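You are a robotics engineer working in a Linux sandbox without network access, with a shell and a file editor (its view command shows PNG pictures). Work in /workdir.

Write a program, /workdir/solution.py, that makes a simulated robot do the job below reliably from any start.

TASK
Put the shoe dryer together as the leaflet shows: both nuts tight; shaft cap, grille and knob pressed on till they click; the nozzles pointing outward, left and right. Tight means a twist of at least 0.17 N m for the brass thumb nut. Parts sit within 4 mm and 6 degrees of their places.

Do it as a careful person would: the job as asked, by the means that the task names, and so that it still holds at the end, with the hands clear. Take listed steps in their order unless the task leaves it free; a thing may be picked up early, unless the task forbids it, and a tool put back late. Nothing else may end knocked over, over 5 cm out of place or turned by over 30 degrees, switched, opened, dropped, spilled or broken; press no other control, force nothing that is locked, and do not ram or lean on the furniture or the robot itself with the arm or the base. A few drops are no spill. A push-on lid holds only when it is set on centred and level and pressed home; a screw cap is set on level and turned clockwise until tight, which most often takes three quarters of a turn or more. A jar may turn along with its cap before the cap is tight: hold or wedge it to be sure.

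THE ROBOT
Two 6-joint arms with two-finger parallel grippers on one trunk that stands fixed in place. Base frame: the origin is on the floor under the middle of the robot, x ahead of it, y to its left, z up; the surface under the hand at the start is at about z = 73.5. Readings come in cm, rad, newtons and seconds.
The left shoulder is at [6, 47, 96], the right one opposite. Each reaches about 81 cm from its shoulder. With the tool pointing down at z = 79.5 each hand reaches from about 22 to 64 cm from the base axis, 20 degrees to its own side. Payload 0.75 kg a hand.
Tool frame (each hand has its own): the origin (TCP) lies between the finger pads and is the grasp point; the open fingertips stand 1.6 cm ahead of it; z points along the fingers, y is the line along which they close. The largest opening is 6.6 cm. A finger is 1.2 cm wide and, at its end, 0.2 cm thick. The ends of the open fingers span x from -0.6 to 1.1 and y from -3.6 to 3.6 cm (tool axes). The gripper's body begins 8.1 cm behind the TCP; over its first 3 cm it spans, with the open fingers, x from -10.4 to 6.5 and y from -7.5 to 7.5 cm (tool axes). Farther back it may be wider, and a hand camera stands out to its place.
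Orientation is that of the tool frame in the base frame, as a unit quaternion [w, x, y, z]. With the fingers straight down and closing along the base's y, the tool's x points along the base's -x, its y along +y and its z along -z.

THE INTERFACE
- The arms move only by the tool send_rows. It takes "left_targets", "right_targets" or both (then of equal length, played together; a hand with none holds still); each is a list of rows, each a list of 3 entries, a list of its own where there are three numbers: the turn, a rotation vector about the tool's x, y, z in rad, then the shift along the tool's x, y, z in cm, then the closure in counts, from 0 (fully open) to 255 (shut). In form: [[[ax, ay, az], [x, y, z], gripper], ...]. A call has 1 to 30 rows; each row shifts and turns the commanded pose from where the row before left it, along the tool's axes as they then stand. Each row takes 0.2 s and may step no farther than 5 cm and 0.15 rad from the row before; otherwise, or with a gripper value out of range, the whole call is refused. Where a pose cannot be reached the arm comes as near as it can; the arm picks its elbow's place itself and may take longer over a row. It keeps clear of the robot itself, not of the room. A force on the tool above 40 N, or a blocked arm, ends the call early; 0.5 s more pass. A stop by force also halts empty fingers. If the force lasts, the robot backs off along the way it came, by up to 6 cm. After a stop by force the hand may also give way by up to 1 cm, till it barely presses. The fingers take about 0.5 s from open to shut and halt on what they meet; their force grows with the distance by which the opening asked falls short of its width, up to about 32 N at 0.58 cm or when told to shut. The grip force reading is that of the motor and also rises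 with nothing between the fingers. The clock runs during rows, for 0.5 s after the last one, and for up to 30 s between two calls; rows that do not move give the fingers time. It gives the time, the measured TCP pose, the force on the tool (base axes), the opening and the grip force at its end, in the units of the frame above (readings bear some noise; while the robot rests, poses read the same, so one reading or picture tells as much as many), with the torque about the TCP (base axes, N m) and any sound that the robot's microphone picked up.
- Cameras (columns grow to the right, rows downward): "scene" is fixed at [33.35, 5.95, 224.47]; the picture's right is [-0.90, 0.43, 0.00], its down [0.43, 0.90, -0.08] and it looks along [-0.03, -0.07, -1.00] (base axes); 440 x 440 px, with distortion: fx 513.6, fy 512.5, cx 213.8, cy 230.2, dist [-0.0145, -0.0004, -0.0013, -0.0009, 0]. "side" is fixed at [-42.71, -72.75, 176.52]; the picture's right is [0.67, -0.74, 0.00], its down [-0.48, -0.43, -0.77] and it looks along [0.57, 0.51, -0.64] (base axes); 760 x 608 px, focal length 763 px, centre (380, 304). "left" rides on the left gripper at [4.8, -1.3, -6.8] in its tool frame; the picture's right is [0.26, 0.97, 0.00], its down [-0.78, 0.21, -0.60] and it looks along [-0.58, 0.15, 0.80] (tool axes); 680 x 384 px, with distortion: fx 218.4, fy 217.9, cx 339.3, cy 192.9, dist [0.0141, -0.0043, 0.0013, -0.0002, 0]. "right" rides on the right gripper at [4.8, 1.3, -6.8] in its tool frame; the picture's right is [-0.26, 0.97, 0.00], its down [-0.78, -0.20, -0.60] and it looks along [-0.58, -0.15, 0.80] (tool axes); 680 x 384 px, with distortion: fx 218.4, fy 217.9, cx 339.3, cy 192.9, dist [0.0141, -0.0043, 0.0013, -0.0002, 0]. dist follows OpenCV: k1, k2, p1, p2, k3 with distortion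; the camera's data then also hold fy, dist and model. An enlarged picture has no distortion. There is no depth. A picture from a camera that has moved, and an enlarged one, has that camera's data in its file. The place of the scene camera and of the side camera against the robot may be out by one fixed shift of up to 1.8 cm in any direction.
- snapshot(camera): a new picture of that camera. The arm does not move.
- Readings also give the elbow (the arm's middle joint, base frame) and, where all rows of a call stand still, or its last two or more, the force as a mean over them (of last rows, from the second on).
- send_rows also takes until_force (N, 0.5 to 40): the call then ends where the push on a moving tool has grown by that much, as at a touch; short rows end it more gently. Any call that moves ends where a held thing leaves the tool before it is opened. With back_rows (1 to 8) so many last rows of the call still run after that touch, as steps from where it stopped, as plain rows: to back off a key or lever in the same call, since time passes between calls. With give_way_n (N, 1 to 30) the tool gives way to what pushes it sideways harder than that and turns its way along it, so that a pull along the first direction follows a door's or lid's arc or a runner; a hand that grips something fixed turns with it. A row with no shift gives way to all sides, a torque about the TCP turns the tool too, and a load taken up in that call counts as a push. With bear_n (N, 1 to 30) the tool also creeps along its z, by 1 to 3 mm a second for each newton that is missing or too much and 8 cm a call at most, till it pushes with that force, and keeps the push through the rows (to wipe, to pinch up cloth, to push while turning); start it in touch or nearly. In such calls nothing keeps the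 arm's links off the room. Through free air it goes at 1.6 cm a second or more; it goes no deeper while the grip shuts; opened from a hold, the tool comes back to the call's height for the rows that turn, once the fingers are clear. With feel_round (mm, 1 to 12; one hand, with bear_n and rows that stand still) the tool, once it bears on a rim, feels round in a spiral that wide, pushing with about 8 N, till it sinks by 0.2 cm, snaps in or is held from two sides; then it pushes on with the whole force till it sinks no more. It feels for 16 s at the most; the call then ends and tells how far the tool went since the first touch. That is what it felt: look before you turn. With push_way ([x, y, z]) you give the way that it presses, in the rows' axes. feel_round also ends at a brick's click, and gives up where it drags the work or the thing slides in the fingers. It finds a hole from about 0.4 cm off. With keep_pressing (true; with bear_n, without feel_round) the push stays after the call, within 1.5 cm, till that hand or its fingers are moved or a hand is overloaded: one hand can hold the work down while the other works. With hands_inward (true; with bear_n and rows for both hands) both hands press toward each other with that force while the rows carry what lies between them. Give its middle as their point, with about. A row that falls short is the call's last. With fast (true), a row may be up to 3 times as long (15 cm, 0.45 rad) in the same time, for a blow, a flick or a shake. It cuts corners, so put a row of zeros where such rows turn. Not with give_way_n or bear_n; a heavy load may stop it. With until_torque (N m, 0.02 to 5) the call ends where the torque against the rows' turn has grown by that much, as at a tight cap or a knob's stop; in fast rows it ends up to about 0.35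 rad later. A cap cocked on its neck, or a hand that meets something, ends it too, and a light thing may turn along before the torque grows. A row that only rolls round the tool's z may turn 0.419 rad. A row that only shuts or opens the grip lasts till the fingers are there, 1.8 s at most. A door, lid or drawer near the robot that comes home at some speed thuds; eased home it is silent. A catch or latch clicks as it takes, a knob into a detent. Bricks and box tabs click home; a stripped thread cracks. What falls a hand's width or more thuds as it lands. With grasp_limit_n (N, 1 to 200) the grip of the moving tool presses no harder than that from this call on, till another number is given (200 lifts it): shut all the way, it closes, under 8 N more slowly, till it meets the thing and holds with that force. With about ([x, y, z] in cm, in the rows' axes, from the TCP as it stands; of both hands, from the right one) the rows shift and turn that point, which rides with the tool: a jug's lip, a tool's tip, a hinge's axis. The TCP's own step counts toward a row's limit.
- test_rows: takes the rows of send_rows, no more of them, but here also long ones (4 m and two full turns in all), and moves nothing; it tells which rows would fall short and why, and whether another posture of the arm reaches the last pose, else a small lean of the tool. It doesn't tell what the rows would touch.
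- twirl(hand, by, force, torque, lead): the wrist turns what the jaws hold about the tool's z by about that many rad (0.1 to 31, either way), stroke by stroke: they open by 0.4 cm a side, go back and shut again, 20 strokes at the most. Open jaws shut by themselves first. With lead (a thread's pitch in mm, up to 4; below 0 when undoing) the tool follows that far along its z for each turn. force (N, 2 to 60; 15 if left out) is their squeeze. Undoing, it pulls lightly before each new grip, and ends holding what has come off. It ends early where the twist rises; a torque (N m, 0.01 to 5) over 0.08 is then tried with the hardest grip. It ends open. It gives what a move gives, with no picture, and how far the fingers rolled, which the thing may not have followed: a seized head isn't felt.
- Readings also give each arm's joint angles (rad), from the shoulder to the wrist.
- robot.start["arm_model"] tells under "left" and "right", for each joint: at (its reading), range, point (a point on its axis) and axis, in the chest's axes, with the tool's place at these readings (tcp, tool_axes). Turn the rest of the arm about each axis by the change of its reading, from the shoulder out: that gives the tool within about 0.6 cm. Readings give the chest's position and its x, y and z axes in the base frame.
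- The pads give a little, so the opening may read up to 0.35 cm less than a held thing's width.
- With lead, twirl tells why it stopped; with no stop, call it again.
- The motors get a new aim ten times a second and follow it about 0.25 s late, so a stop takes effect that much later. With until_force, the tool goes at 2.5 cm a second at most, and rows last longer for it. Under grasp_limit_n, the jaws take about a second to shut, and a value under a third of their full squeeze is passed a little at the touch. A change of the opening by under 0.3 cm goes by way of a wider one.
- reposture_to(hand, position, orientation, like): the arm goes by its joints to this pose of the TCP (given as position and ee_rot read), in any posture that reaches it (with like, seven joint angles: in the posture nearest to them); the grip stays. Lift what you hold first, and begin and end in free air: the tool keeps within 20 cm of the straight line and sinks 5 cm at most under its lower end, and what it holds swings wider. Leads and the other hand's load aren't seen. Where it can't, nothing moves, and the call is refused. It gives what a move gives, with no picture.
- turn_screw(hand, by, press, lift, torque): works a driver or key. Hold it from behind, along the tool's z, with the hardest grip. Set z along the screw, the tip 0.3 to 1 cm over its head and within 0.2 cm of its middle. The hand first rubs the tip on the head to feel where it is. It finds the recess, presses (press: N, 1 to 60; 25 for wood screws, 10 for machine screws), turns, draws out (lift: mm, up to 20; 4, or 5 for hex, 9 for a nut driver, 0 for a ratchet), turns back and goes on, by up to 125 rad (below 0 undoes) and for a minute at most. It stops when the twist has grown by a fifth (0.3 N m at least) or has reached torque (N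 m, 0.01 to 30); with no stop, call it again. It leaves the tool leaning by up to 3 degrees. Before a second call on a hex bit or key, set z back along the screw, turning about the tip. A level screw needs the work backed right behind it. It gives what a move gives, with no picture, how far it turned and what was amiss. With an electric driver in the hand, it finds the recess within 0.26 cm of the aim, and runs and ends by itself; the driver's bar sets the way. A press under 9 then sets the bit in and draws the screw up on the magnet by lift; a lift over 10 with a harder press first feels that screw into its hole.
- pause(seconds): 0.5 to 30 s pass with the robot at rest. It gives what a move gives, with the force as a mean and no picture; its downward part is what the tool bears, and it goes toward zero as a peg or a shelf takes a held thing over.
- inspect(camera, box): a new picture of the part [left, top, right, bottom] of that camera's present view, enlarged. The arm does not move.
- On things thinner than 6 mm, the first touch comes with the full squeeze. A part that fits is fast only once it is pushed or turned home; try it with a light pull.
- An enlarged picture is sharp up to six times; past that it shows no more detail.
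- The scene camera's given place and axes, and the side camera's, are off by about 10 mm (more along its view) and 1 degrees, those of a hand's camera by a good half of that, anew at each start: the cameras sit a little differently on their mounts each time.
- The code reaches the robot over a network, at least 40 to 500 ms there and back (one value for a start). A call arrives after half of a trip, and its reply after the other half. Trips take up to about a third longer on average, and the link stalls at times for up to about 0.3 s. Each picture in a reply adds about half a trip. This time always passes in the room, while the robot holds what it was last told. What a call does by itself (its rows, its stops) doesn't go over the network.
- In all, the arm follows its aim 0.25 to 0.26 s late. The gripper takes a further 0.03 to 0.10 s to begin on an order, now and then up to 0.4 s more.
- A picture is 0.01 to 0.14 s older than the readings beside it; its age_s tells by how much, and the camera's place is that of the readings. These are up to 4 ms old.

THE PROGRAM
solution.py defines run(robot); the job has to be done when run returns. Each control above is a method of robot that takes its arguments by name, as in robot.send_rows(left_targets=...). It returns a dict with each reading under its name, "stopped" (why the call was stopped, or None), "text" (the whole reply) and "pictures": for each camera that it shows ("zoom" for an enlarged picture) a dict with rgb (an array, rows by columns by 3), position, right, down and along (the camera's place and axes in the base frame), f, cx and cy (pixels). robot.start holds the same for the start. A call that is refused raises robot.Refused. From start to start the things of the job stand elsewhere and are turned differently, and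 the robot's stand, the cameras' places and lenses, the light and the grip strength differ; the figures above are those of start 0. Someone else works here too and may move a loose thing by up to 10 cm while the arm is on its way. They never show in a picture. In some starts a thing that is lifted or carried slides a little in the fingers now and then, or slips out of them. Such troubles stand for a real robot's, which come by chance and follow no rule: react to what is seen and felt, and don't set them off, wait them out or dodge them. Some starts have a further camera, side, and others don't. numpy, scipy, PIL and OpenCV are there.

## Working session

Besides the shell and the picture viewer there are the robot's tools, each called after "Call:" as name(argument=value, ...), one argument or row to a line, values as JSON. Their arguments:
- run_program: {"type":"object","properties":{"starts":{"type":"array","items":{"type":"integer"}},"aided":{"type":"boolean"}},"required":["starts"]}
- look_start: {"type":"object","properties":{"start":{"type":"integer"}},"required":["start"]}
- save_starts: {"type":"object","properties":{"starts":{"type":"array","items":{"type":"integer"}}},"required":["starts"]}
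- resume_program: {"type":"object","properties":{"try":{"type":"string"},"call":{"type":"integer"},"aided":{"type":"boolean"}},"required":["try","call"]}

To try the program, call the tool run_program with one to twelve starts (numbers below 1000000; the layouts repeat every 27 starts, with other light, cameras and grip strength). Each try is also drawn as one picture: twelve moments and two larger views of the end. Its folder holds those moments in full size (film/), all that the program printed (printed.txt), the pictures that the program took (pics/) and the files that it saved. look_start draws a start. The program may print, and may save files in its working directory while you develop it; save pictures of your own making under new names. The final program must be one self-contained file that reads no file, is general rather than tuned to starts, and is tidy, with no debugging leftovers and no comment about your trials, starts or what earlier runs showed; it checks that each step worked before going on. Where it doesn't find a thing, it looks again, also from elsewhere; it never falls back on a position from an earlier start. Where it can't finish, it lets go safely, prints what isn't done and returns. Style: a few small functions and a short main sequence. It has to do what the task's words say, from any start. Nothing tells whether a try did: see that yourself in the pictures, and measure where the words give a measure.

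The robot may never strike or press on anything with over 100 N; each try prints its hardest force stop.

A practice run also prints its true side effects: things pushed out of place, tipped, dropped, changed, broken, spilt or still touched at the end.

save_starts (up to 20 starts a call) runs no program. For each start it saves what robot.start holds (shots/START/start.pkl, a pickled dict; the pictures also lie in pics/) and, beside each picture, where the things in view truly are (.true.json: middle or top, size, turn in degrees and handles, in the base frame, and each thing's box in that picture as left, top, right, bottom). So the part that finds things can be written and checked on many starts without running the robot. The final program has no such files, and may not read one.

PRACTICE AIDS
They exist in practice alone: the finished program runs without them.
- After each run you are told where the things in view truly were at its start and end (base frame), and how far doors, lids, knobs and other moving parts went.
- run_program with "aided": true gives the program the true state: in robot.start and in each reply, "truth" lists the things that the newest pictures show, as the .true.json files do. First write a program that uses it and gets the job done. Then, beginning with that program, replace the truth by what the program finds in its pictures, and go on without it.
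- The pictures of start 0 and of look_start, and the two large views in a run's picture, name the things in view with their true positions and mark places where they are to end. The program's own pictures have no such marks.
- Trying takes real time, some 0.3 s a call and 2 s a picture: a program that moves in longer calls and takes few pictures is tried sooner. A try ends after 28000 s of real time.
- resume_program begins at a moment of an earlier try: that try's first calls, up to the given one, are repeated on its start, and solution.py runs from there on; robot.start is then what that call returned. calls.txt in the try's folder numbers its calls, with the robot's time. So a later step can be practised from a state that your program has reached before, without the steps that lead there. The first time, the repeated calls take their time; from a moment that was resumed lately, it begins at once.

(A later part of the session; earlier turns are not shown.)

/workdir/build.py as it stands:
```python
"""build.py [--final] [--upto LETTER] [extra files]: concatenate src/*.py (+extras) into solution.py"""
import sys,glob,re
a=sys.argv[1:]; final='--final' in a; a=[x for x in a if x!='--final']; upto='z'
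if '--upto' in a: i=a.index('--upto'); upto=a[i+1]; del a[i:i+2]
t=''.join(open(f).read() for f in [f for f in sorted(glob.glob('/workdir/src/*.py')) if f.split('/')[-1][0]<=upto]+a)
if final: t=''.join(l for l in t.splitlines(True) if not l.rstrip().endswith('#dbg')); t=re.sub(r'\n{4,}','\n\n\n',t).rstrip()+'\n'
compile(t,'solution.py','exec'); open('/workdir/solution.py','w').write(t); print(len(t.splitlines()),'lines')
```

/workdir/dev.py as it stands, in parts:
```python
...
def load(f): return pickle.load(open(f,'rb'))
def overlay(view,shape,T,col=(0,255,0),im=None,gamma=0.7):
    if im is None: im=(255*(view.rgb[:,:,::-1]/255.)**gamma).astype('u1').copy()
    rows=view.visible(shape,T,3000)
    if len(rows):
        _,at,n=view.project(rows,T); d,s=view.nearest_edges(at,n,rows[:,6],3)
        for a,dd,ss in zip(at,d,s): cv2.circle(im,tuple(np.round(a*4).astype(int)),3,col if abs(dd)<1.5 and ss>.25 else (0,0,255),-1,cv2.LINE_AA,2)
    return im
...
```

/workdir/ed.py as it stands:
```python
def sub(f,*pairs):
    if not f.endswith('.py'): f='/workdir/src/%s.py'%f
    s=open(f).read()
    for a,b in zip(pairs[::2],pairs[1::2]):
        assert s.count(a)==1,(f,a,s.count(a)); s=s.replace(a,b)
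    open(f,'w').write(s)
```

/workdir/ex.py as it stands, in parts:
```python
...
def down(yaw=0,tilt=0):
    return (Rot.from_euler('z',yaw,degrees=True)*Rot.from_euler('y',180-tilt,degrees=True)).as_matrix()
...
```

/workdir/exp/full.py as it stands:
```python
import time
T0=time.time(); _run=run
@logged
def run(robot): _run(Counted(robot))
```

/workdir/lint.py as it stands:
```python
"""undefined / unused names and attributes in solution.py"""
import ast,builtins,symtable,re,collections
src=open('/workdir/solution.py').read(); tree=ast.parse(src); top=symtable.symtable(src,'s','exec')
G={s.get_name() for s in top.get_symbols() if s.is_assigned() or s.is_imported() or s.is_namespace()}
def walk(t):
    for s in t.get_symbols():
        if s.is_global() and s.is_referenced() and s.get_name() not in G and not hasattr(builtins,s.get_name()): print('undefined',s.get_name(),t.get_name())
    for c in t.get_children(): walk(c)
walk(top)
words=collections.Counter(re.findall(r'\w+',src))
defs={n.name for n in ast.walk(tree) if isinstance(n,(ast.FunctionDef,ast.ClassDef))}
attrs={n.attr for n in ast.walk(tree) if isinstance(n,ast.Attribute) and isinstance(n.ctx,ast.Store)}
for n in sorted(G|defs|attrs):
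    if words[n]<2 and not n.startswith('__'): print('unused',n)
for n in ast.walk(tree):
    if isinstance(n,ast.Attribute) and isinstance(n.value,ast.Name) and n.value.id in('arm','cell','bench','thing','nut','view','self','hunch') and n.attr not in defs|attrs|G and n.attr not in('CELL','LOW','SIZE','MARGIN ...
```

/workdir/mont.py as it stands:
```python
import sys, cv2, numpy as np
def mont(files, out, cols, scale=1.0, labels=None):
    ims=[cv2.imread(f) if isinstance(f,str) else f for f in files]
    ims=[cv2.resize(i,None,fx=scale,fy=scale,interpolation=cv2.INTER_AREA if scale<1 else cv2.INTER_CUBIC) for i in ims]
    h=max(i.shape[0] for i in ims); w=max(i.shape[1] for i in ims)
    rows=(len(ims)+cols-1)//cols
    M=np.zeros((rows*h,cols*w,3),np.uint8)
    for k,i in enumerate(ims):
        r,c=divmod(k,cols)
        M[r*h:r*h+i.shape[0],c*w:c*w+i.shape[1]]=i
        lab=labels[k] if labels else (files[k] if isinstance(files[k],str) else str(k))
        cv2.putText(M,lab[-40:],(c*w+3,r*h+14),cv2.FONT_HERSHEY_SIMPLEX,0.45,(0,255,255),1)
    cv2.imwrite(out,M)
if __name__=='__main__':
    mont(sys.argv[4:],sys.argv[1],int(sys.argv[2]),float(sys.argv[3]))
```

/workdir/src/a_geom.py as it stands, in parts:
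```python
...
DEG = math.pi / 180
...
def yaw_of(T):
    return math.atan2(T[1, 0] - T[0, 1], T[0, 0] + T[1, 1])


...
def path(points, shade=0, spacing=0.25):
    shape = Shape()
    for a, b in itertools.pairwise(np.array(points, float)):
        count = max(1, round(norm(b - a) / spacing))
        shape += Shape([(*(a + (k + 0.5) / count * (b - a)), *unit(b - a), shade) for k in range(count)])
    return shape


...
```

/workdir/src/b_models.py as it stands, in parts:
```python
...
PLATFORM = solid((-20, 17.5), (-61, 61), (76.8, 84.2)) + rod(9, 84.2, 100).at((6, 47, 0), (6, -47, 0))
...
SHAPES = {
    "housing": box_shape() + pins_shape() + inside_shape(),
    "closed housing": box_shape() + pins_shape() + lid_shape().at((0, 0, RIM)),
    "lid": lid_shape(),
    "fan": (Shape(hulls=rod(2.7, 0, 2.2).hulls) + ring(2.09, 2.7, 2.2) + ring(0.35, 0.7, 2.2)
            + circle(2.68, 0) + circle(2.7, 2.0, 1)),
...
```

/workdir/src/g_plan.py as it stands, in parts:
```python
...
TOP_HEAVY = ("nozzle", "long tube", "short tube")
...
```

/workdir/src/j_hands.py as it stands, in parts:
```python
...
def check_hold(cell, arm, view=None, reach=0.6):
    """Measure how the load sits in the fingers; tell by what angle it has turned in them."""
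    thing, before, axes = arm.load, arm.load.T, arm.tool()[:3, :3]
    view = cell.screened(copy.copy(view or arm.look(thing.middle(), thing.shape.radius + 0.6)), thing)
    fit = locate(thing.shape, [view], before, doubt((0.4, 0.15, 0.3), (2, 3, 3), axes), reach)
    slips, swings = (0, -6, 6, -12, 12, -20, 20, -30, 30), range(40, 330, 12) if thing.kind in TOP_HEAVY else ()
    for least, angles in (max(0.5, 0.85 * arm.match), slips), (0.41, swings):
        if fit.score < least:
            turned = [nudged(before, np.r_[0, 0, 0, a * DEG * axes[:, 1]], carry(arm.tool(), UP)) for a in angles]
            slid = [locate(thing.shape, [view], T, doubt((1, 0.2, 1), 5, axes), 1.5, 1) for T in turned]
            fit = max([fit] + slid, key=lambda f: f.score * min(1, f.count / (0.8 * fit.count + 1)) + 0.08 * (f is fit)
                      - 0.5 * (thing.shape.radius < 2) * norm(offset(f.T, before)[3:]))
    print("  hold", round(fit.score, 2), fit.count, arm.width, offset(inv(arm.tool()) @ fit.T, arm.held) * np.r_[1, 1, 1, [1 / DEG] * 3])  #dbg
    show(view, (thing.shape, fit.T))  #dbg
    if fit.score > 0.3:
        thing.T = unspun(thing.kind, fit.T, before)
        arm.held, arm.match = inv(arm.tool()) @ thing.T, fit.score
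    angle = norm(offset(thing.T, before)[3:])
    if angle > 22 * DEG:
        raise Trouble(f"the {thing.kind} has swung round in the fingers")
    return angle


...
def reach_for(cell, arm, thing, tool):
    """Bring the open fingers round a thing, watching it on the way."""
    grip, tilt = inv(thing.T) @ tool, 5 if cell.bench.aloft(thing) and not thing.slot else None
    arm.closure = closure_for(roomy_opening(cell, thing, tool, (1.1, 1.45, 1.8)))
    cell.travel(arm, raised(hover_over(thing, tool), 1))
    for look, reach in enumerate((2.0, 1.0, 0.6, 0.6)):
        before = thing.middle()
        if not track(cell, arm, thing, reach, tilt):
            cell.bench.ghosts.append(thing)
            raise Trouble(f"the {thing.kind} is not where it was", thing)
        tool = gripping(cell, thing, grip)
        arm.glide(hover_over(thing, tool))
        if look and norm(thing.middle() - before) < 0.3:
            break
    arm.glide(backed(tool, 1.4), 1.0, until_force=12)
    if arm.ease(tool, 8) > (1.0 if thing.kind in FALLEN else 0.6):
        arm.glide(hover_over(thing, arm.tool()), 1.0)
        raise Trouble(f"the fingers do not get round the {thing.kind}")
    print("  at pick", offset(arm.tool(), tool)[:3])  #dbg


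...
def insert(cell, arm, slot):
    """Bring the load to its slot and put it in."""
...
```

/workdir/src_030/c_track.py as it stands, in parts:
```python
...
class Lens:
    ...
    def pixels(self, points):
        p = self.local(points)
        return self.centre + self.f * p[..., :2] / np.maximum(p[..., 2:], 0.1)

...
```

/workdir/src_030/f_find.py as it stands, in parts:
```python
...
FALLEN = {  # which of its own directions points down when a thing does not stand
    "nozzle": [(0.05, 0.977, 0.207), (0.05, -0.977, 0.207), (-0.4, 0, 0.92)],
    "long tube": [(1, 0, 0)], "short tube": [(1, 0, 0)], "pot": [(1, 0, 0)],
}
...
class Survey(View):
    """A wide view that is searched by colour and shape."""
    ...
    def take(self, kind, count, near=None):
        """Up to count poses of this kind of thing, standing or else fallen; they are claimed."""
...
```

Call:
run_program(
  starts=[65,67,57,61,74,78],
  aided=true,
)

```text
start 65: the program ran to its end; ended at 443 s after 241 calls; force stops 0; side effects: none; picture: runs/031_start65/film.png
truly, at the start (base frame, cm): dryer housing middle [49.0, -8.5, 77.5], turned -90.0 degrees; yellow fan wheel middle [35.9, -8.3, 74.6], turned 171.0 degrees; blue filter middle [34.7, 35.6, 76.5], turned 14.0 degrees; green charcoal pot middle [33.0, 24.0, 75.6], turned 72.0 degrees; blue filter middle [35.7, 31.3, 76.5], turned 14.0 degrees; green charcoal pot middle [32.5, 13.9, 75.6], turned 16.0 degrees; dryer lid middle [50.6, 20.9, 74.8], turned -86.0 degrees; long air tube middle [35.0, -41.1, 80.6], turned 126.0 degrees; orange nozzle middle [43.1, -26.8, 77.1], turned 2.0 degrees; long air tube middle [47.4, -59.0, 80.6], turned 177.0 degrees; orange nozzle middle [40.7, -32.8, 77.1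], turned -179.0 degrees; short air tube middle [65.4, -14.7, 77.6], turned 124.0 degrees; orange nozzle middle [45.0, -44.8, 77.1], turned -21.0 degrees; short air tube middle [58.7, -26.5, 77.6], turned -24.0 degrees; orange nozzle middle [31.5, -50.6, 77.1], turned 128.0 degrees; red shaft cap middle [63.2, -4.7, 74.2], turned -126.0 degrees
truly, at the end (base frame, cm): dryer housing middle [41.7, -8.8, 77.5], turned -89.0 degrees; yellow fan wheel middle [33.1, -29.1, 74.6], turned -45.0 degrees; blue filter middle [34.7, 35.6, 76.5], turned 14.0 degrees; green charcoal pot middle [33.0, 24.0, 75.6], turned 72.0 degrees; blue filter middle [35.7, 31.3, 76.5], turned 14.0 degrees; green charcoal pot middle [32.5, 13.9, 75.6], turned 16.0 degrees; dryer lid middle [41.8, -8.7, 81.0], turned -89.0 degrees; long air tube middle [35.0, -41.1, 80.6], turned 126.0 degrees; orange nozzle middle [43.1, -26.8, 77.1], turned 2.0 degrees; long air tube middle [47.4, -59.0, 80.6], turned 177.0 degrees; orange nozzle middle [40.7, -32.8, 77.1], turned -179.0 degrees; short air tube middle [65.4, -14.7, 77.6], turned 124.0 degrees; orange nozzle middle [45.0, -44.8, 77.1], turned -21.0 degrees; short air tube middle [58.7, -26.5, 77.6], turned -24.0 degrees; orange nozzle middle [31.5, -50.6, 77.1], turned 128.0 degrees; red shaft cap middle [63.2, -4.7, 74.2], turned -126.0 degrees

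start 67: the program ran to its end; ended at 491 s after 281 calls; force stops 0; side effects: none; picture: runs/031_start67/film.png
truly, at the start (base frame, cm): dryer housing middle [44.0, 6.5, 77.5], turned -90.0 degrees; yellow fan wheel middle [30.0, 15.7, 74.6], turned 117.0 degrees; blue filter middle [31.7, 45.5, 76.5], turned 1.0 degrees; green charcoal pot middle [26.6, 28.8, 75.6], turned 112.0 degrees; blue filter middle [31.8, 41.1, 76.5], turned 1.0 degrees; green charcoal pot middle [25.2, 55.3, 75.6], turned -169.0 degrees; dryer lid middle [47.1, 39.7, 74.8], turned -99.0 degrees; long air tube middle [49.5, -38.2, 80.6], turned -166.0 degrees; orange nozzle middle [57.4, -16.0, 75.0], turned 49.0 degrees; long air tube middle [52.1, -43.6, 80.6], turned 2.0 degrees; orange nozzle middle [29.6, -13.4, 77.1], turned -18.0 degrees; short air tube middle [54.6, 2.1, 77.6], turned 174.0 degrees; orange nozzle middle [31.4, -33.7, 77.1], turned 123.0 degrees; short air tube middle [24.8, -31.8, 77.6], turned 52.0 degrees; orange nozzle middle [35.5, -35.3, 75.8], turned -79.0 degrees; red shaft cap middle [54.5, -10.5, 74.2], turned 80.0 degrees
truly, at the end (base frame, cm): dryer housing middle [30.7, 7.2, 77.5], turned -89.0 degrees; yellow fan wheel middle [32.7, 26.0, 74.6], turned -105.0 degrees; blue filter middle [31.7, 45.5, 76.5], turned 1.0 degrees; green charcoal pot middle [26.6, 28.8, 75.6], turned 112.0 degrees; blue filter middle [31.8, 41.1, 76.5], turned 1.0 degrees; green charcoal pot middle [25.2, 55.3, 75.6], turned -169.0 degrees; dryer lid middle [30.8, 7.2, 81.0], turned -89.0 degrees; long air tube middle [49.5, -38.2, 80.6], turned -166.0 degrees; orange nozzle middle [57.4, -16.0, 75.0], turned 49.0 degrees; long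 air tube middle [52.1, -43.6, 80.6], turned 2.0 degrees; orange nozzle middle [29.6, -13.4, 77.1], turned -18.0 degrees; short air tube middle [55.4, 2.1, 77.6], turned 171.0 degrees; orange nozzle middle [31.4, -33.7, 77.1], turned 123.0 degrees; short air tube middle [24.8, -31.8, 77.6], turned 52.0 degrees; orange nozzle middle [35.5, -35.3, 75.8], turned -79.0 degrees; red shaft cap middle [54.5, -10.5, 74.2], turned 80.0 degrees

start 57: the program ran to its end; ended at 879 s after 390 calls; force stops 0; side effects: none; picture: runs/031_start57/film.png
truly, at the start (base frame, cm): dryer housing middle [52.5, 1.6, 77.5], turned 120.0 degrees; yellow fan wheel middle [31.6, 9.8, 74.6], turned -140.0 degrees; blue filter middle [37.2, 45.6, 76.5], turned -26.0 degrees; green charcoal pot middle [30.0, 26.3, 75.6], turned -149.0 degrees; blue filter middle [35.3, 41.6, 76.5], turned -26.0 degrees; green charcoal pot middle [37.7, 22.4, 75.6], turned 60.0 degrees; dryer lid middle [54.0, 34.5, 74.8], turned -76.0 degrees; long air tube middle [35.2, -29.0, 80.6], turned -83.0 degrees; orange nozzle middle [49.3, -18.9, 77.9], turned -180.0 degrees; long air tube middle [36.2, -40.0, 80.6], turned 172.0 degrees; orange nozzle middle [40.7, -20.3, 77.1], turned 17.0 degrees; short air tube middle [41.7, -49.5, 77.6], turned 134.0 degrees; orange nozzle middle [49.1, -30.0, 77.9], turned -180.0 degrees; short air tube middle [53.3, -47.1, 77.6], turned 151.0 degrees; orange nozzle middle [67.2, -37.2, 77.1], turned -159.0 degrees; red shaft cap middle [35.9, -3.6, 74.2], turned 23.0 degrees
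truly, at the end (base frame, cm): dryer housing middle [41.3, 4.2, 77.5], turned 123.0 degrees; yellow fan wheel middle [31.0, 34.7, 74.6], turned -109.0 degrees; blue filter middle [37.2, 45.6, 76.5], turned -26.0 degrees; green charcoal pot middle [30.0, 26.3, 75.6], turned -149.0 degrees; blue filter middle [35.3, 41.6, 76.5], turned -26.0 degrees; green charcoal pot middle [37.7, 22.4, 75.6], turned 60.0 degrees; dryer lid middle [48.2, 8.6, 81.0], turned 151.0 degrees; long air tube middle [35.2, -29.0, 80.6], turned -83.0 degrees; orange nozzle middle [49.3, -18.9, 77.9], turned -180.0 degrees; long air tube middle [36.2, -40.0, 80.6], turned 172.0 degrees; orange nozzle middle [40.7, -20.3, 77.1], turned 17.0 degrees; short air tube middle [41.7, -49.5, 77.6], turned 134.0 degrees; orange nozzle middle [49.1, -30.0, 77.9], turned -180.0 degrees; short air tube middle [53.3, -47.1, 77.6], turned 151.0 degrees; orange nozzle middle [67.2, -37.2, 77.1], turned -159.0 degrees; red shaft cap middle [28.1, -2.0, 74.2], turned 24.0 degrees

start 61: the program ran to its end; ended at 344 s after 157 calls; force stops 0; side effects: none; picture: runs/031_start61/film.png
truly, at the start (base frame, cm): dryer housing middle [42.5, 1.0, 77.5], turned -79.0 degrees; yellow fan wheel middle [35.4, 23.2, 74.6], turned 174.0 degrees; blue filter middle [33.7, 43.5, 76.5], turned 11.0 degrees; green charcoal pot middle [34.0, 31.6, 75.6], turned -108.0 degrees; blue filter middle [34.6, 39.2, 76.5], turned 11.0 degrees; green charcoal pot middle [27.4, 26.6, 75.6], turned -81.0 degrees; dryer lid middle [49.8, 36.3, 74.8], turned 93.0 degrees; long air tube middle [36.4, -23.9, 80.6], turned -15.0 degrees; orange nozzle middle [59.2, -16.3, 77.1], turned 59.0 degrees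; long air tube middle [27.4, -26.9, 80.6], turned -169.0 degrees; orange nozzle middle [69.9, -16.5, 77.1], turned 154.0 degrees; short air tube middle [68.6, -24.7, 77.6], turned -23.0 degrees; orange nozzle middle [44.5, -35.1, 77.9], turned -13.0 degrees; short air tube middle [58.5, 0.4, 77.6], turned 128.0 degrees; orange nozzle middle [63.6, -37.2, 77.1], turned 146.0 degrees; red shaft cap middle [49.0, -21.2, 74.2], turned 5.0 degrees
truly, at the end (base frame, cm): dryer housing middle [29.5, 3.6, 77.5], turned -78.0 degrees; yellow fan wheel middle [35.4, 23.2, 74.6], turned 174.0 degrees; blue filter middle [33.7, 43.5, 76.5], turned 11.0 degrees; green charcoal pot middle [34.0, 31.6, 75.6], turned -108.0 degrees; blue filter middle [34.6, 39.2, 76.5], turned 11.0 degrees; green charcoal pot middle [27.4, 26.6, 75.6], turned -81.0 degrees; dryer lid middle [29.5, 3.6, 81.0], turned -78.0 degrees; long air tube middle [36.4, -23.9, 80.6], turned -15.0 degrees; orange nozzle middle [59.2, -16.3, 77.1], turned 59.0 degrees; long air tube middle [27.4, -26.9, 80.6], turned -169.0 degrees; orange nozzle middle [69.9, -16.5, 77.1], turned 154.0 degrees; short air tube middle [68.6, -24.7, 77.6], turned -23.0 degrees; orange nozzle middle [44.5, -35.1, 77.9], turned -13.0 degrees; short air tube middle [58.5, 0.4, 77.6], turned 128.0 degrees; orange nozzle middle [63.6, -37.2, 77.1], turned 146.0 degrees; red shaft cap middle [49.0, -21.2, 74.2], turned 5.0 degrees

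start 74: the program ran to its end; ended at 294 s after 143 calls; force stops 0; side effects: none; picture: runs/031_start74/film.png
truly, at the start (base frame, cm): dryer housing middle [43.4, 2.9, 77.5], turned -94.0 degrees; yellow fan wheel middle [27.1, 9.1, 74.6], turned 108.0 degrees; blue filter middle [30.8, 41.9, 76.5], turned -21.0 degrees; green charcoal pot middle [29.6, 19.9, 75.6], turned -119.0 degrees; blue filter middle [29.2, 37.8, 76.5], turned -21.0 degrees; green charcoal pot middle [58.5, 8.2, 75.6], turned 9.0 degrees; dryer lid middle [46.1, 33.0, 74.8], turned -83.0 degrees; long air tube middle [72.6, -24.1, 80.6], turned 107.0 degrees; orange nozzle middle [42.1, -18.0, 77.9], turned 180.0 degrees; long air tube middle [64.2, -36.8, 80.6], turned -18.0 degrees; orange nozzle middle [62.0, -20.9, 77.1], turned 119.0 degrees; short air tube middle [26.1, -18.6, 77.6], turned 72.0 degrees; orange nozzle middle [52.0, -36.7, 77.1], turned -15.0 degrees; short air tube middle [56.6, -6.9, 77.6], turned -64.0 degrees; orange nozzle middle [41.4, -45.0, 77.1], turned 7.0 degrees; red shaft cap middle [29.6, -8.3, 74.2], turned 17.0 degrees
truly, at the end (base frame, cm): dryer housing middle [34.5, 1.5, 77.5], turned -93.0 degrees; yellow fan wheel middle [28.0, 28.3, 74.6], turned 66.0 degrees; blue filter middle [30.8, 41.9, 76.5], turned -21.0 degrees; green charcoal pot middle [29.6, 19.9, 75.6], turned -119.0 degrees; blue filter middle [29.2, 37.8, 76.5], turned -21.0 degrees; green charcoal pot middle [58.5, 8.2, 75.6], turned 9.0 degrees; dryer lid middle [34.5, 1.4, 81.0], turned -93.0 degrees; long air tube middle [72.6, -24.1, 80.6], turned 107.0 degrees; orange nozzle middle [42.1, -18.0, 77.9], turned 180.0 degrees; long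 air tube middle [64.2, -36.8, 80.6], turned -18.0 degrees; orange nozzle middle [62.0, -20.9, 77.1], turned 119.0 degrees; short air tube middle [26.1, -18.6, 77.6], turned 72.0 degrees; orange nozzle middle [52.0, -36.7, 77.1], turned -15.0 degrees; short air tube middle [56.6, -6.9, 77.6], turned -64.0 degrees; orange nozzle middle [41.4, -45.0, 77.1], turned 7.0 degrees; red shaft cap middle [37.1, -53.0, 74.2], turned 53.0 degrees

start 78: the program ran to its end; ended at 325 s after 189 calls; force stops 0; side effects: none; picture: runs/031_start78/film.png
truly, at the start (base frame, cm): dryer housing middle [48.7, -7.0, 77.5], turned -90.0 degrees; yellow fan wheel middle [32.4, 3.8, 74.6], turned 105.0 degrees; blue filter middle [31.1, 28.7, 76.5], turned 30.0 degrees; green charcoal pot middle [34.9, -5.3, 75.6], turned -168.0 degrees; blue filter middle [33.4, 24.8, 76.5], turned 30.0 degrees; green charcoal pot middle [43.0, 36.1, 75.6], turned -49.0 degrees; dryer lid middle [57.3, 25.3, 74.8], turned -81.0 degrees; long air tube middle [38.0, -27.9, 80.6], turned -95.0 degrees; orange nozzle middle [63.4, -19.6, 77.1], turned 75.0 degrees; long air tube middle [32.6, -38.3, 80.6], turned -43.0 degrees; orange nozzle middle [47.5, -32.1, 77.9], turned 171.0 degrees; short air tube middle [35.6, -21.6, 77.6], turned -145.0 degrees; orange nozzle middle [46.4, -39.0, 77.9], turned 171.0 degrees; short air tube middle [76.9, -36.2, 77.6], turned 62.0 degrees; orange nozzle middle [53.9, -56.6, 77.1], turned 30.0 degrees; red shaft cap middle [43.1, 13.9, 74.2], turned -64.0 degrees
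truly, at the end (base frame, cm): dryer housing middle [35.8, -3.7, 77.5], turned -91.0 degrees; yellow fan wheel middle [43.1, 21.8, 74.6], turned 105.0 degrees; blue filter middle [31.1, 28.7, 76.5], turned 30.0 degrees; green charcoal pot middle [58.2, -46.6, 75.6], turned -108.0 degrees; blue filter middle [33.4, 24.8, 76.5], turned 30.0 degrees; green charcoal pot middle [43.0, 36.1, 75.6], turned -49.0 degrees; dryer lid middle [35.9, -3.8, 81.0], turned -91.0 degrees; long air tube middle [38.0, -27.9, 80.6], turned -95.0 degrees; orange nozzle middle [63.4, -19.6, 77.1], turned 75.0 degrees; long air tube middle [32.6, -38.3, 80.6], turned -43.0 degrees; orange nozzle middle [47.5, -32.1, 77.9], turned 171.0 degrees; short air tube middle [59.7, -36.8, 77.6], turned -149.0 degrees; orange nozzle middle [46.4, -39.0, 77.9], turned 171.0 degrees; short air tube middle [76.9, -36.2, 77.6], turned 62.0 degrees; orange nozzle middle [53.9, -56.6, 77.1], turned 30.0 degrees; red shaft cap middle [43.1, 13.9, 74.2], turned -64.0 degrees
```

```bash
cd /workdir; for s in 65 67 57 61; do echo "== $s"; grep "Trouble\|INJECT\|LID\|TRUE\|MOVE lid\|FINAL\|Error" runs/031_start$s/log.txt | cut -c1-200; done; for s in 74 78; do echo "== $s"; awk '/MOVE lid/{f=1} f' runs/031_start$s/log.txt | grep -v "\[o" | cut -c1-150 | head -60; done
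```

```text
== 65
MOVE lid left True 3.1 [45.27 21.63 75.02] [ 0.03 -0.37 -0.93] [41.44 -8.51 79.7 ]
INJECT lid 0.5 [49.96 11.89 86.41]
Trouble: the lid is not in the fingers
  LID 0.67 877 [49.66 11.97 77.47] [-0.02  0.3   0.96] -86.4720682965773 rough [49.53 11.99 77.19]
TRUE lid (160, array([49.8, 12.2, 78.8]), 17, -87.0) [(array([49.64, 12.35, 78.71]), 17.3, -86)]
MOVE lid left True 3.6 [44.66 12.98 78.68] [ 0.04 -0.63 -0.77] [41.51 -8.63 79.7 ]
INJECT lid 0.6 [46.45  1.28 85.39]
Trouble: the lid is not in the fingers
  LID 0.66 805 [46.43  1.01 80.22] [-0.01  0.14  0.99] -90.94429595783207 rough [46.4   1.11 79.75]
TRUE lid (201, array([46.6,  1.1, 81.5]), 8, -91.0) [(array([46.42,  1.2 , 81.5 ]), 8.3, -91)]
MOVE lid right True 2.7 [41.48  0.42 81.83] [ 0.01  0.24 -0.97] [41.49 -8.62 79.7 ]
  FINAL lid False [ 0.09  0.12 -0.04 -0.43 -0.33  0.07]
== 67
MOVE lid left True 1.2 [52.11 38.91 75.15] [ 0. -0. -1.] [30.89  7.37 79.7 ]
INJECT lid 0.45 [42.48 24.3  85.37]
Trouble: the lid is not in the fingers
  LID 0.6 785 [45.31 24.22 73.52] [-0.01 -0.01  1.  ] -83.0990718816893 rough [45.46 24.19 73.4 ]
TRUE lid (159, array([45.5, 23.6, 74.8]), 0, -84.0) [(array([45.42, 24.16, 74.8 ]), 0.0, -83)]
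MOVE lid left True 1.3 [50.36 24.38 75.15] [ 0. -0. -1.] [30.91  7.46 79.7 ]
INJECT lid 0.7 [39.02 15.2  85.83]
Trouble: the lid is not in the fingers
  LID 0.63 806 [46.21 15.77 73.53] [-0.01 -0.    1.  ] -88.96619994270985 rough [46.22 15.77 73.31]
TRUE lid (200, array([46.1, 15.1, 74.8]), 0, -90.0) [(array([46.15, 15.74, 74.8 ]), 0.0, -89)]
MOVE lid left True 2.2 [51.07 16.19 75.15] [ 0. -0. -1.] [30.9  7.5 79.7]
INJECT lid 0.8 [36.17  9.43 86.09]
Trouble: the lid is not in the fingers
  LID 0.55 813 [36.2   9.51 79.75] [-0.01 -0.    1.  ] -88.26569608744644 rough [36.16  9.57 79.59]
TRUE lid (242, array([36.1,  9.1, 81. ]), 0, -89.0) [(array([36.18,  9.51, 81.05]), 0.8, -88)]
MOVE lid left True 2.5 [31.26  8.98 81.33] [ 0.01  0.   -1.  ] [30.92  7.51 79.7 ]
  FINAL lid False [ 0.01  0.04 -0.01 -0.11 -0.16 -0.27]
== 57
MOVE lid left True 1.6 [48.48 33.61 75.15] [ 0. -0. -1.] [41.21  4.09 79.7 ]
INJECT lid 0.6 [52.38 17.19 97.26]
Trouble: the lid is not in the fingers
  LID 0.61 823 [52.94 16.78 77.91] [0.28 0.16 0.95] -150.3169159148294 rough [52.1  16.46 76.09]
TRUE lid (165, array([53.1, 17.1, 79.1]), 19, -151.0) [(array([53.3 , 17.  , 79.14]), 18.9, -150)]
MOVE lid left True 1.9 [51.13 21.44 79.44] [-0.18 -0.1  -0.98] [41.29  4.02 79.7 ]
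INJECT lid 0.5 [46.47  8.29 86.81]
Trouble: the lid is not in the fingers
TRUE lid (202, array([48.2,  8.6, 81. ]), 27, 151.0) []
Trouble: no lid is to be seen
TRUE lid (242, array([48.2,  8.6, 81. ]), 27, 151.0) []
Trouble: no lid is to be seen
TRUE lid (281, array([48.2,  8.6, 81. ]), 27, 151.0) []
Trouble: no lid is to be seen
TRUE lid (321, array([48.2,  8.6, 81. ]), 27, 151.0) []
Trouble: no lid is to be seen
TRUE lid (360, array([48.2,  8.6, 81. ]), 27, 151.0) []
Trouble: no lid is to be seen
    raise Trouble(f"no {kind} is to be seen")
<run_path>.Trouble: no lid is to be seen
== 61
MOVE lid left True 1.6 [45.04 36.71 75.14] [-0. -0. -1.] [29.65  3.74 79.7 ]
INJECT lid 0.7 [40.42 11.65 95.01]
Trouble: the lid is not in the fingers
  LID 0.57 731 [41.59 11.76 77.94] [0.27 0.06 0.96] -13.508475842938092 rough [41.2  11.66 78.48]
TRUE lid (90, array([41.8, 11.4, 79.2]), 17, -15.0) [(array([41.95, 11.84, 79.19]), 16.3, -14)]
MOVE lid left True 1.7 [43.47 16.54 78.82] [-0.27 -0.06 -0.96] [29.66  3.81 79.7 ]
INJECT lid 1.0 [29.68  4.02 86.1 ]
Trouble: the lid is not in the fingers
  FINAL lid False [ 0.23  0.17  1.66  0.34 -0.66 -0.65]
TRUE lid (120, array([29.7,  3.7, 82.8]), 0, -79.0) [(array([29.84,  4.03, 82.66]), 0.7, -78)]
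MOVE lid left True 2.3 [25.1   2.64 82.95] [ 0.01  0.01 -1.  ] [29.62  3.86 79.7 ]
  FINAL lid False [-0.04  0.18 -0.08 -0.03 -0.47  0.02]
== 74
MOVE lid left True -15.2 [49.66 43.64 75.79] [-0. -0. -1.] [34.92  1.47 79.7 ]
  travel left [39.82 11.28 87.  ] risk 0.3 8
  housing 0.76 435 [-0.02  0.15  0.04] [ 0.21 -0.37  0.45]
  travel left [49.66 43.64 80.69] risk 0.5 13
  track lid 0.76 233 [-0.34  0.08 -0.  ] [-0.02 -0.17  0.41]
  track lid 0.72 223 [ 0.02 -0.02  0.1 ] [-0.21 -0.33 -0.02]
   ease 1.35 left 0.18 [-1.5 -0.4  1.7] None
  at pick [-0.1   0.12 -0.09]
  hold 0.57 168 2.52 [ 0.12  0.08  0.12 -0.37 -0.23 -0.07]
  travel left [39.72 11.42 86.81] risk 0.6 17
  hold 0.55 168 2.52 [-0.   -0.    0.01 -0.01  0.14 -0.02]
  seat 0.0 0 [0. 0. 0.] load off [0.09 0.7  3.96 1.41 0.01 0.08]
  hold 0.56 168 2.52 [ 0.01  0.   -0.    0.03 -0.05  0.04]
  seat 0.0 0 [0. 0. 0.] load off [ 0.15 -0.2   2.67  0.24 -0.35 -0.41]
      0 [ 0.15 -0.2 ] 0.82 [ 0.2 -0.2 -0.2] [-0.24  0.35  0.41] [0. 0.]
      1 [-0.   -0.12] 0.41 [ 2.1 -1.7 -1. ] [-0.13  0.33  0.29] [0. 0.]
      2 [-0.01 -0.08] 0.32 [ 1.1 -1.3 -0.3] [-0.13  0.33  0.28] [0. 0.]
      3 [-0.03 -0.08] 0.2 [ 0.9 -1.5 -0.8] [-0.13  0.33  0.28] [0. 0.]
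      4 [-0.07 -0.07] 0.17 [-0.2 -1.7 -0.1] [0.01 0.41 0.39] [0. 0.]
      5 [-0.04 -0.09] 0.15 [ 1.2 -1.1 -0.6] [0.12 0.39 0.39] [0. 0.]
      6 [0.01 0.  ] 0.08 [ 1.2 -1.3 -0.3] [0.01 0.42 0.39] [0. 0.]
      7 [ 0.05 -0.  ] 0.05 [ 0.4 -0.8 -0.2] [0.12 0.39 0.39] [0. 0.]
      8 [0.04 0.03] -0.13 [ 0.8 -0.8 -1.2] [0.14 0.5  0.39] [0. 0.]
      9 [0.02 0.06] -0.27 [ 0.5 -0.2 -0.9] [0.14 0.5  0.38] [0. 0.]
      10 [0.   0.06] -0.43 [ 0.7 -1.   0.2] [0.11 0.39 0.38] [0. 0.]
   lower [-0.   -0.    1.42] [ 0.7 -1.   0.2]
   lower [-0.01  0.01  0.92] [ 0.8 -1.2 -0.3]
   lower [ 0.03 -0.02  0.53] [ 0.6 -0.6 -0.8]
   lower [ 0.03 -0.02  0.33] [1.2 0.1 0.2]
   lower [ 0.01 -0.01  0.16] [ 0.6 -0.6 -0.4]
   lower [-0.01  0.    0.09] [ 1.3 -1.   0.2]
   lower [-0.02 -0.02 -0.02] [-0.3 -0.2 -0.1]
   lower [-0.02 -0.02 -0.04] [0.8 0.7 8.1]
  hold 0.56 168 2.52 [ 0.01  0.    0.03 -0.17  0.06  0.04]
   in -0.07 [-0.01  0.    1.  ]
  track lid 0.71 226 [ 0.01 -0.02 -0.01] [-0.16  0.06 -0.07]
  FINAL lid False [-0.02  0.02 -0.08 -0.19 -0.32 -0.47]
== done lid call 142 cpu 41 wall 255
  travel left [ 24.  66. 106.] risk 1.0 29
== 78
MOVE lid left True -15.0 [52.63 34.61 75.78] [ 0. -0. -1.] [36.38 -3.78 79.7 ]
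  travel right [ 24. -66. 106.] risk 1.0 30
  travel left [32.94  6.63 87.  ] risk 1.0 30
  housing 0.71 356 [ 0.18 -0.02  0.04] [ 0.32 -0.2  -0.05]
  travel left [52.63 34.61 80.68] risk 0.5 14
  track lid 0.62 389 [ 0.16 -0.15  0.37] [ 0.22 -0.39 -0.44]
  track lid 0.61 382 [-0.01 -0.01 -0.08] [-0.19 -0.   -0.01]
   ease 1.67 left 0.14 [-0.9  0.6  1.2] None
  at pick [-0.08  0.1   0.04]
  hold 0.58 255 2.52 [ 0.05  0.1  -0.07  0.25 -0.09 -0.07]
  travel left [33.1   6.61 86.87] risk 0.6 16
  hold 0.62 255 2.52 [ 0.01 -0.   -0.01 -0.13  0.13  0.02]
  seat 0.85 20 [ 0.11 -0.01 -0.  ] load off [ 0.3   0.07  4.98  0.97 -1.42  0.35]
  hold 0.61 256 2.52 [-0.   -0.    0.   -0.02  0.01 -0.03]
  seat 0.83 19 [-0.05 -0.   -0.  ] load off [ 0.41  0.15  2.57 -0.12 -0.2   0.26]
      0 [0.41 0.15] 0.72 [ 1.  -1.  -0.1] [ 0.12  0.2  -0.26] [0. 0.]
      1 [0.3  0.21] 0.57 [ 0.5 -1.   0.3] [ 0.03  0.06 -0.27] [0. 0.]
      2 [0.04 0.14] 0.45 [ 0.5 -0.3  0.4] [-0.09  0.02 -0.28] [0. 0.]
      3 [-0.05  0.07] 0.41 [-0.4  1.3  0.2] [-0.09  0.01 -0.28] [0. 0.]
      4 [-0.11  0.1 ] 0.18 [-0.9  2.1 -0.3] [-0.21 -0.02 -0.3 ] [0. 0.]
      5 [-0.12  0.11] 0.01 [-2.1  2.1 -1.1] [-0.3  -0.15 -0.3 ] [0. 0.]
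      6 [-0.08  0.06] -0.03 [-2.7  4.7 -1.5] [-0.3  -0.15 -0.3 ] [0. 0.]
      7 [-0.08 -0.  ] -0.09 [-2.3  3.  -1.6] [-0.3  -0.15 -0.3 ] [0. 0.]
      8 [-0.07 -0.02] -0.13 [-2.3  3.5 -0.3] [-0.3  -0.15 -0.3 ] [0. 0.]
      9 [-0.05 -0.03] -0.37 [-2.8  2.3 -1.1] [-0.41 -0.17 -0.2 ] [0. 0.]
      10 [-0.02 -0.03] -0.49 [-1.5  2.5 -0.9] [-0.41 -0.17 -0.21] [0. 0.]
   lower [-0.   -0.    1.36] [-1.5  2.5 -0.9]
   lower [ 0.09 -0.09  0.84] [-1.4  1.1  0.3]
   lower [ 0.15 -0.12  0.58] [-1.6  2.8  0.1]
   lower [ 0.15 -0.16  0.41] [-0.5  0.7 -0.4]
   lower [ 0.15 -0.14  0.27] [-1.   0.7 -0.9]
   lower [ 0.16 -0.16  0.17] [0.  2.1 0.3]
   lower [ 0.15 -0.18  0.04] [-0.2  0.3  1.4]
   lower [ 0.18 -0.18  0.01] [-0.9  2.   2.1]
   lower [ 0.19 -0.19 -0.  ] [-0.5  1.9 14.3]
  hold 0.62 258 2.52 [-0.    0.01  0.06 -0.31 -0.33  0.03]
   in -0.06 [-0.   -0.01  1.  ]
  track lid 0.67 387 [-0.07 -0.01  0.01] [-0.07  0.03 -0.08]
  FINAL lid False [ 0.05 -0.23 -0.05  0.32 -0.18 -0.1 ]
== done lid call 187 cpu 63 wall 307
  travel left [ 24.  66. 106.] risk 1.1 32
```

```bash
cd /workdir && cat > /tmp/e3.py <<'E'
import sys; sys.path.insert(0,'/workdir')
from ed import sub
sub('f_find','''"pot": [(1, 0, 0)],
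}''','''"pot": [(1, 0, 0)],
    "lid": [(0, 0.42, -0.91), (0, -0.42, -0.91), (0.28, 0, -0.96), (-0.28, 0, -0.96)],
}''','''KINDS[kind].yaws if down[2] == -1 else range''','''KINDS[kind].yaws if down[2] == -1 or kind == "lid" else range''')
sub('j_hands','(1.0 if thing.kind in FALLEN else 0.6)','(1.0 if thing.kind in TOP_HEAVY + ("pot",) else 0.6)')
sub('g_plan','STUB_COST = 6\n','','STUB_COST * (abs(grips[..., 0, 3]) > 5)','2.0 * (abs(grips[..., 0, 3]) < 5)')
E
python /tmp/e3.py; cat > /tmp/t1.py <<'E'
import sys; sys.path.insert(0,'/workdir')
from dev import *
d=load('/workdir/runs/031_start57/over2.pkl')
print([ (t['centre'],t.get('tilt'),t.get('yaw')) for t in d['truth'] if t['name']=='dryer lid'])
for level in (3,0):
    v=Survey(d['pic'],d['camera'],PLATFORM.hulls); v.level=level; t0=time.process_time()
    Ts=v.take('lid',1); print(level,[(T[:3,3],T[:3,2],yaw_of(T)/DEG) for T in Ts],time.process_time()-t0)
    if Ts and level: v.blockers=[]; im=overlay(v,SHAPES['lid'],Ts[0]); c=v.pixels(Ts[0][:3,3]).astype(int); cv2.imwrite('/workdir/v/a.png',im[max(0,c[1]-220):c[1]+220,max(0,c[0]-260):c[0]+260])
E
rm -f v/a.png; python /tmp/t1.py
```

```text
[([48.2, 8.6, 81.0], 27, 151.0)]
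  found lid 0.49 [47.04  7.92 81.33] 0.89
3 [(array([47.04,  7.92, 81.33]), array([0.39, 0.23, 0.89]), 154.56592757777034)] 6.776517659
0 [] 7.072283511000002
```

```bash
cd /workdir && for r in 022 023 024 025 026 027 028 029 030; do for d in runs/${r}_start*; do [ -f $d/log.txt ] && echo "$d picks=$(grep -c 'at pick' $d/log.txt) $(grep 'not in the fingers\|swung\|not where it was' $d/log.txt | grep '^Trouble' | sed 's/Trouble: the //; s/ is not in the fingers/:DROP/; s/ has swung round in the fingers/:swung/; s/ is not where it was/:moved/' | tr '\n' ';')"; done; done 2>/dev/null | grep -v "picks=0 $" | cut -c1-200
```

```text
runs/022_start27 picks=29 pot:moved;pot:moved;pot:moved;pot:moved;pot:moved;pot:DROP;housing:moved;knob:moved;knob:moved;
runs/022_start31 picks=5 short tube:moved;filter:moved;
runs/022_start35 picks=25 
runs/022_start46 picks=7 housing:moved;filter:moved;filter:moved;
runs/022_start47 picks=23 filter:moved;
runs/022_start53 picks=28 
runs/029_start28 picks=26 pot:moved;
runs/029_start31 picks=22 fan:moved;
runs/029_start46 picks=26 
runs/029_start47 picks=24 
runs/030_start29 picks=26 nut:moved;nozzle:moved;nozzle:moved;
runs/030_start34 picks=30 nozzle:moved;
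runs/030_start36 picks=29 knob:swung;lid:DROP;nut:moved;nozzle:swung;
runs/030_start38 picks=13 cap:moved;lid:DROP;
runs/030_start40 picks=15 pot:moved;lid:DROP;grille:moved;grille:moved;knob:moved;knob:moved;long tube:moved;long tube:moved;long tube:moved;long tube:moved;
runs/030_start41 picks=28 
runs/030_start43 picks=33 pot:DROP;nozzle:swung;
runs/030_start49 picks=22 
runs/030_start52 picks=28 
runs/030_start55 picks=29 knob:swung;
```

```bash
cd /workdir && python build.py exp/common.py exp/full.py && python lint.py; (for s in 3 21 24 4; do CACHE=1 python t20.py $s & done; wait)
```

```text
2530 lines
unused START
unused brief
unused restore
4: H(39,-9)->(39,-9) h=0 [0s] tug r3 | l22 l37 l30(c17) l22 r0 l22 l0 r0[3,3.9] r7[3,3.9] r0 r7 r15 r0 r22 r7 r22 r2 r2 r12 extra=0 7s
21: H(54,-3)->(36,-1) h=0 [0s] ~nut ~cap ~fan tug l7 | l0 r0 l15 l0 l22 l0 l0 r7[6,3.9] r0[3,3.9] r0 r7 r30 r30 r0 r37 r37 r33 r2 ^nozzle r15 extra=4 16s
3: H(53,2)->(43,4) h=0 [0s] ~nut ~fan ~cap tug l4 | l0 l15 ^filter r22 l0 l30 l0 l0 l0[3,3.9] r37[5,3.9] r22 r30 r44 r30 r22 r7 r52 r37 r42 r29 extra=4 16s
24: H(49,-7)->(35,-3) h=0 [0s] ~pot ~nut ~short tube ~fan tug l5 | l7 l7 l30 l0 l0 r0 l0 r0[3,3.9] r15[3,3.9] r0 r7 r22 r15 r0 r50 r16 r31 r8 r16 extra=4 25s
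```

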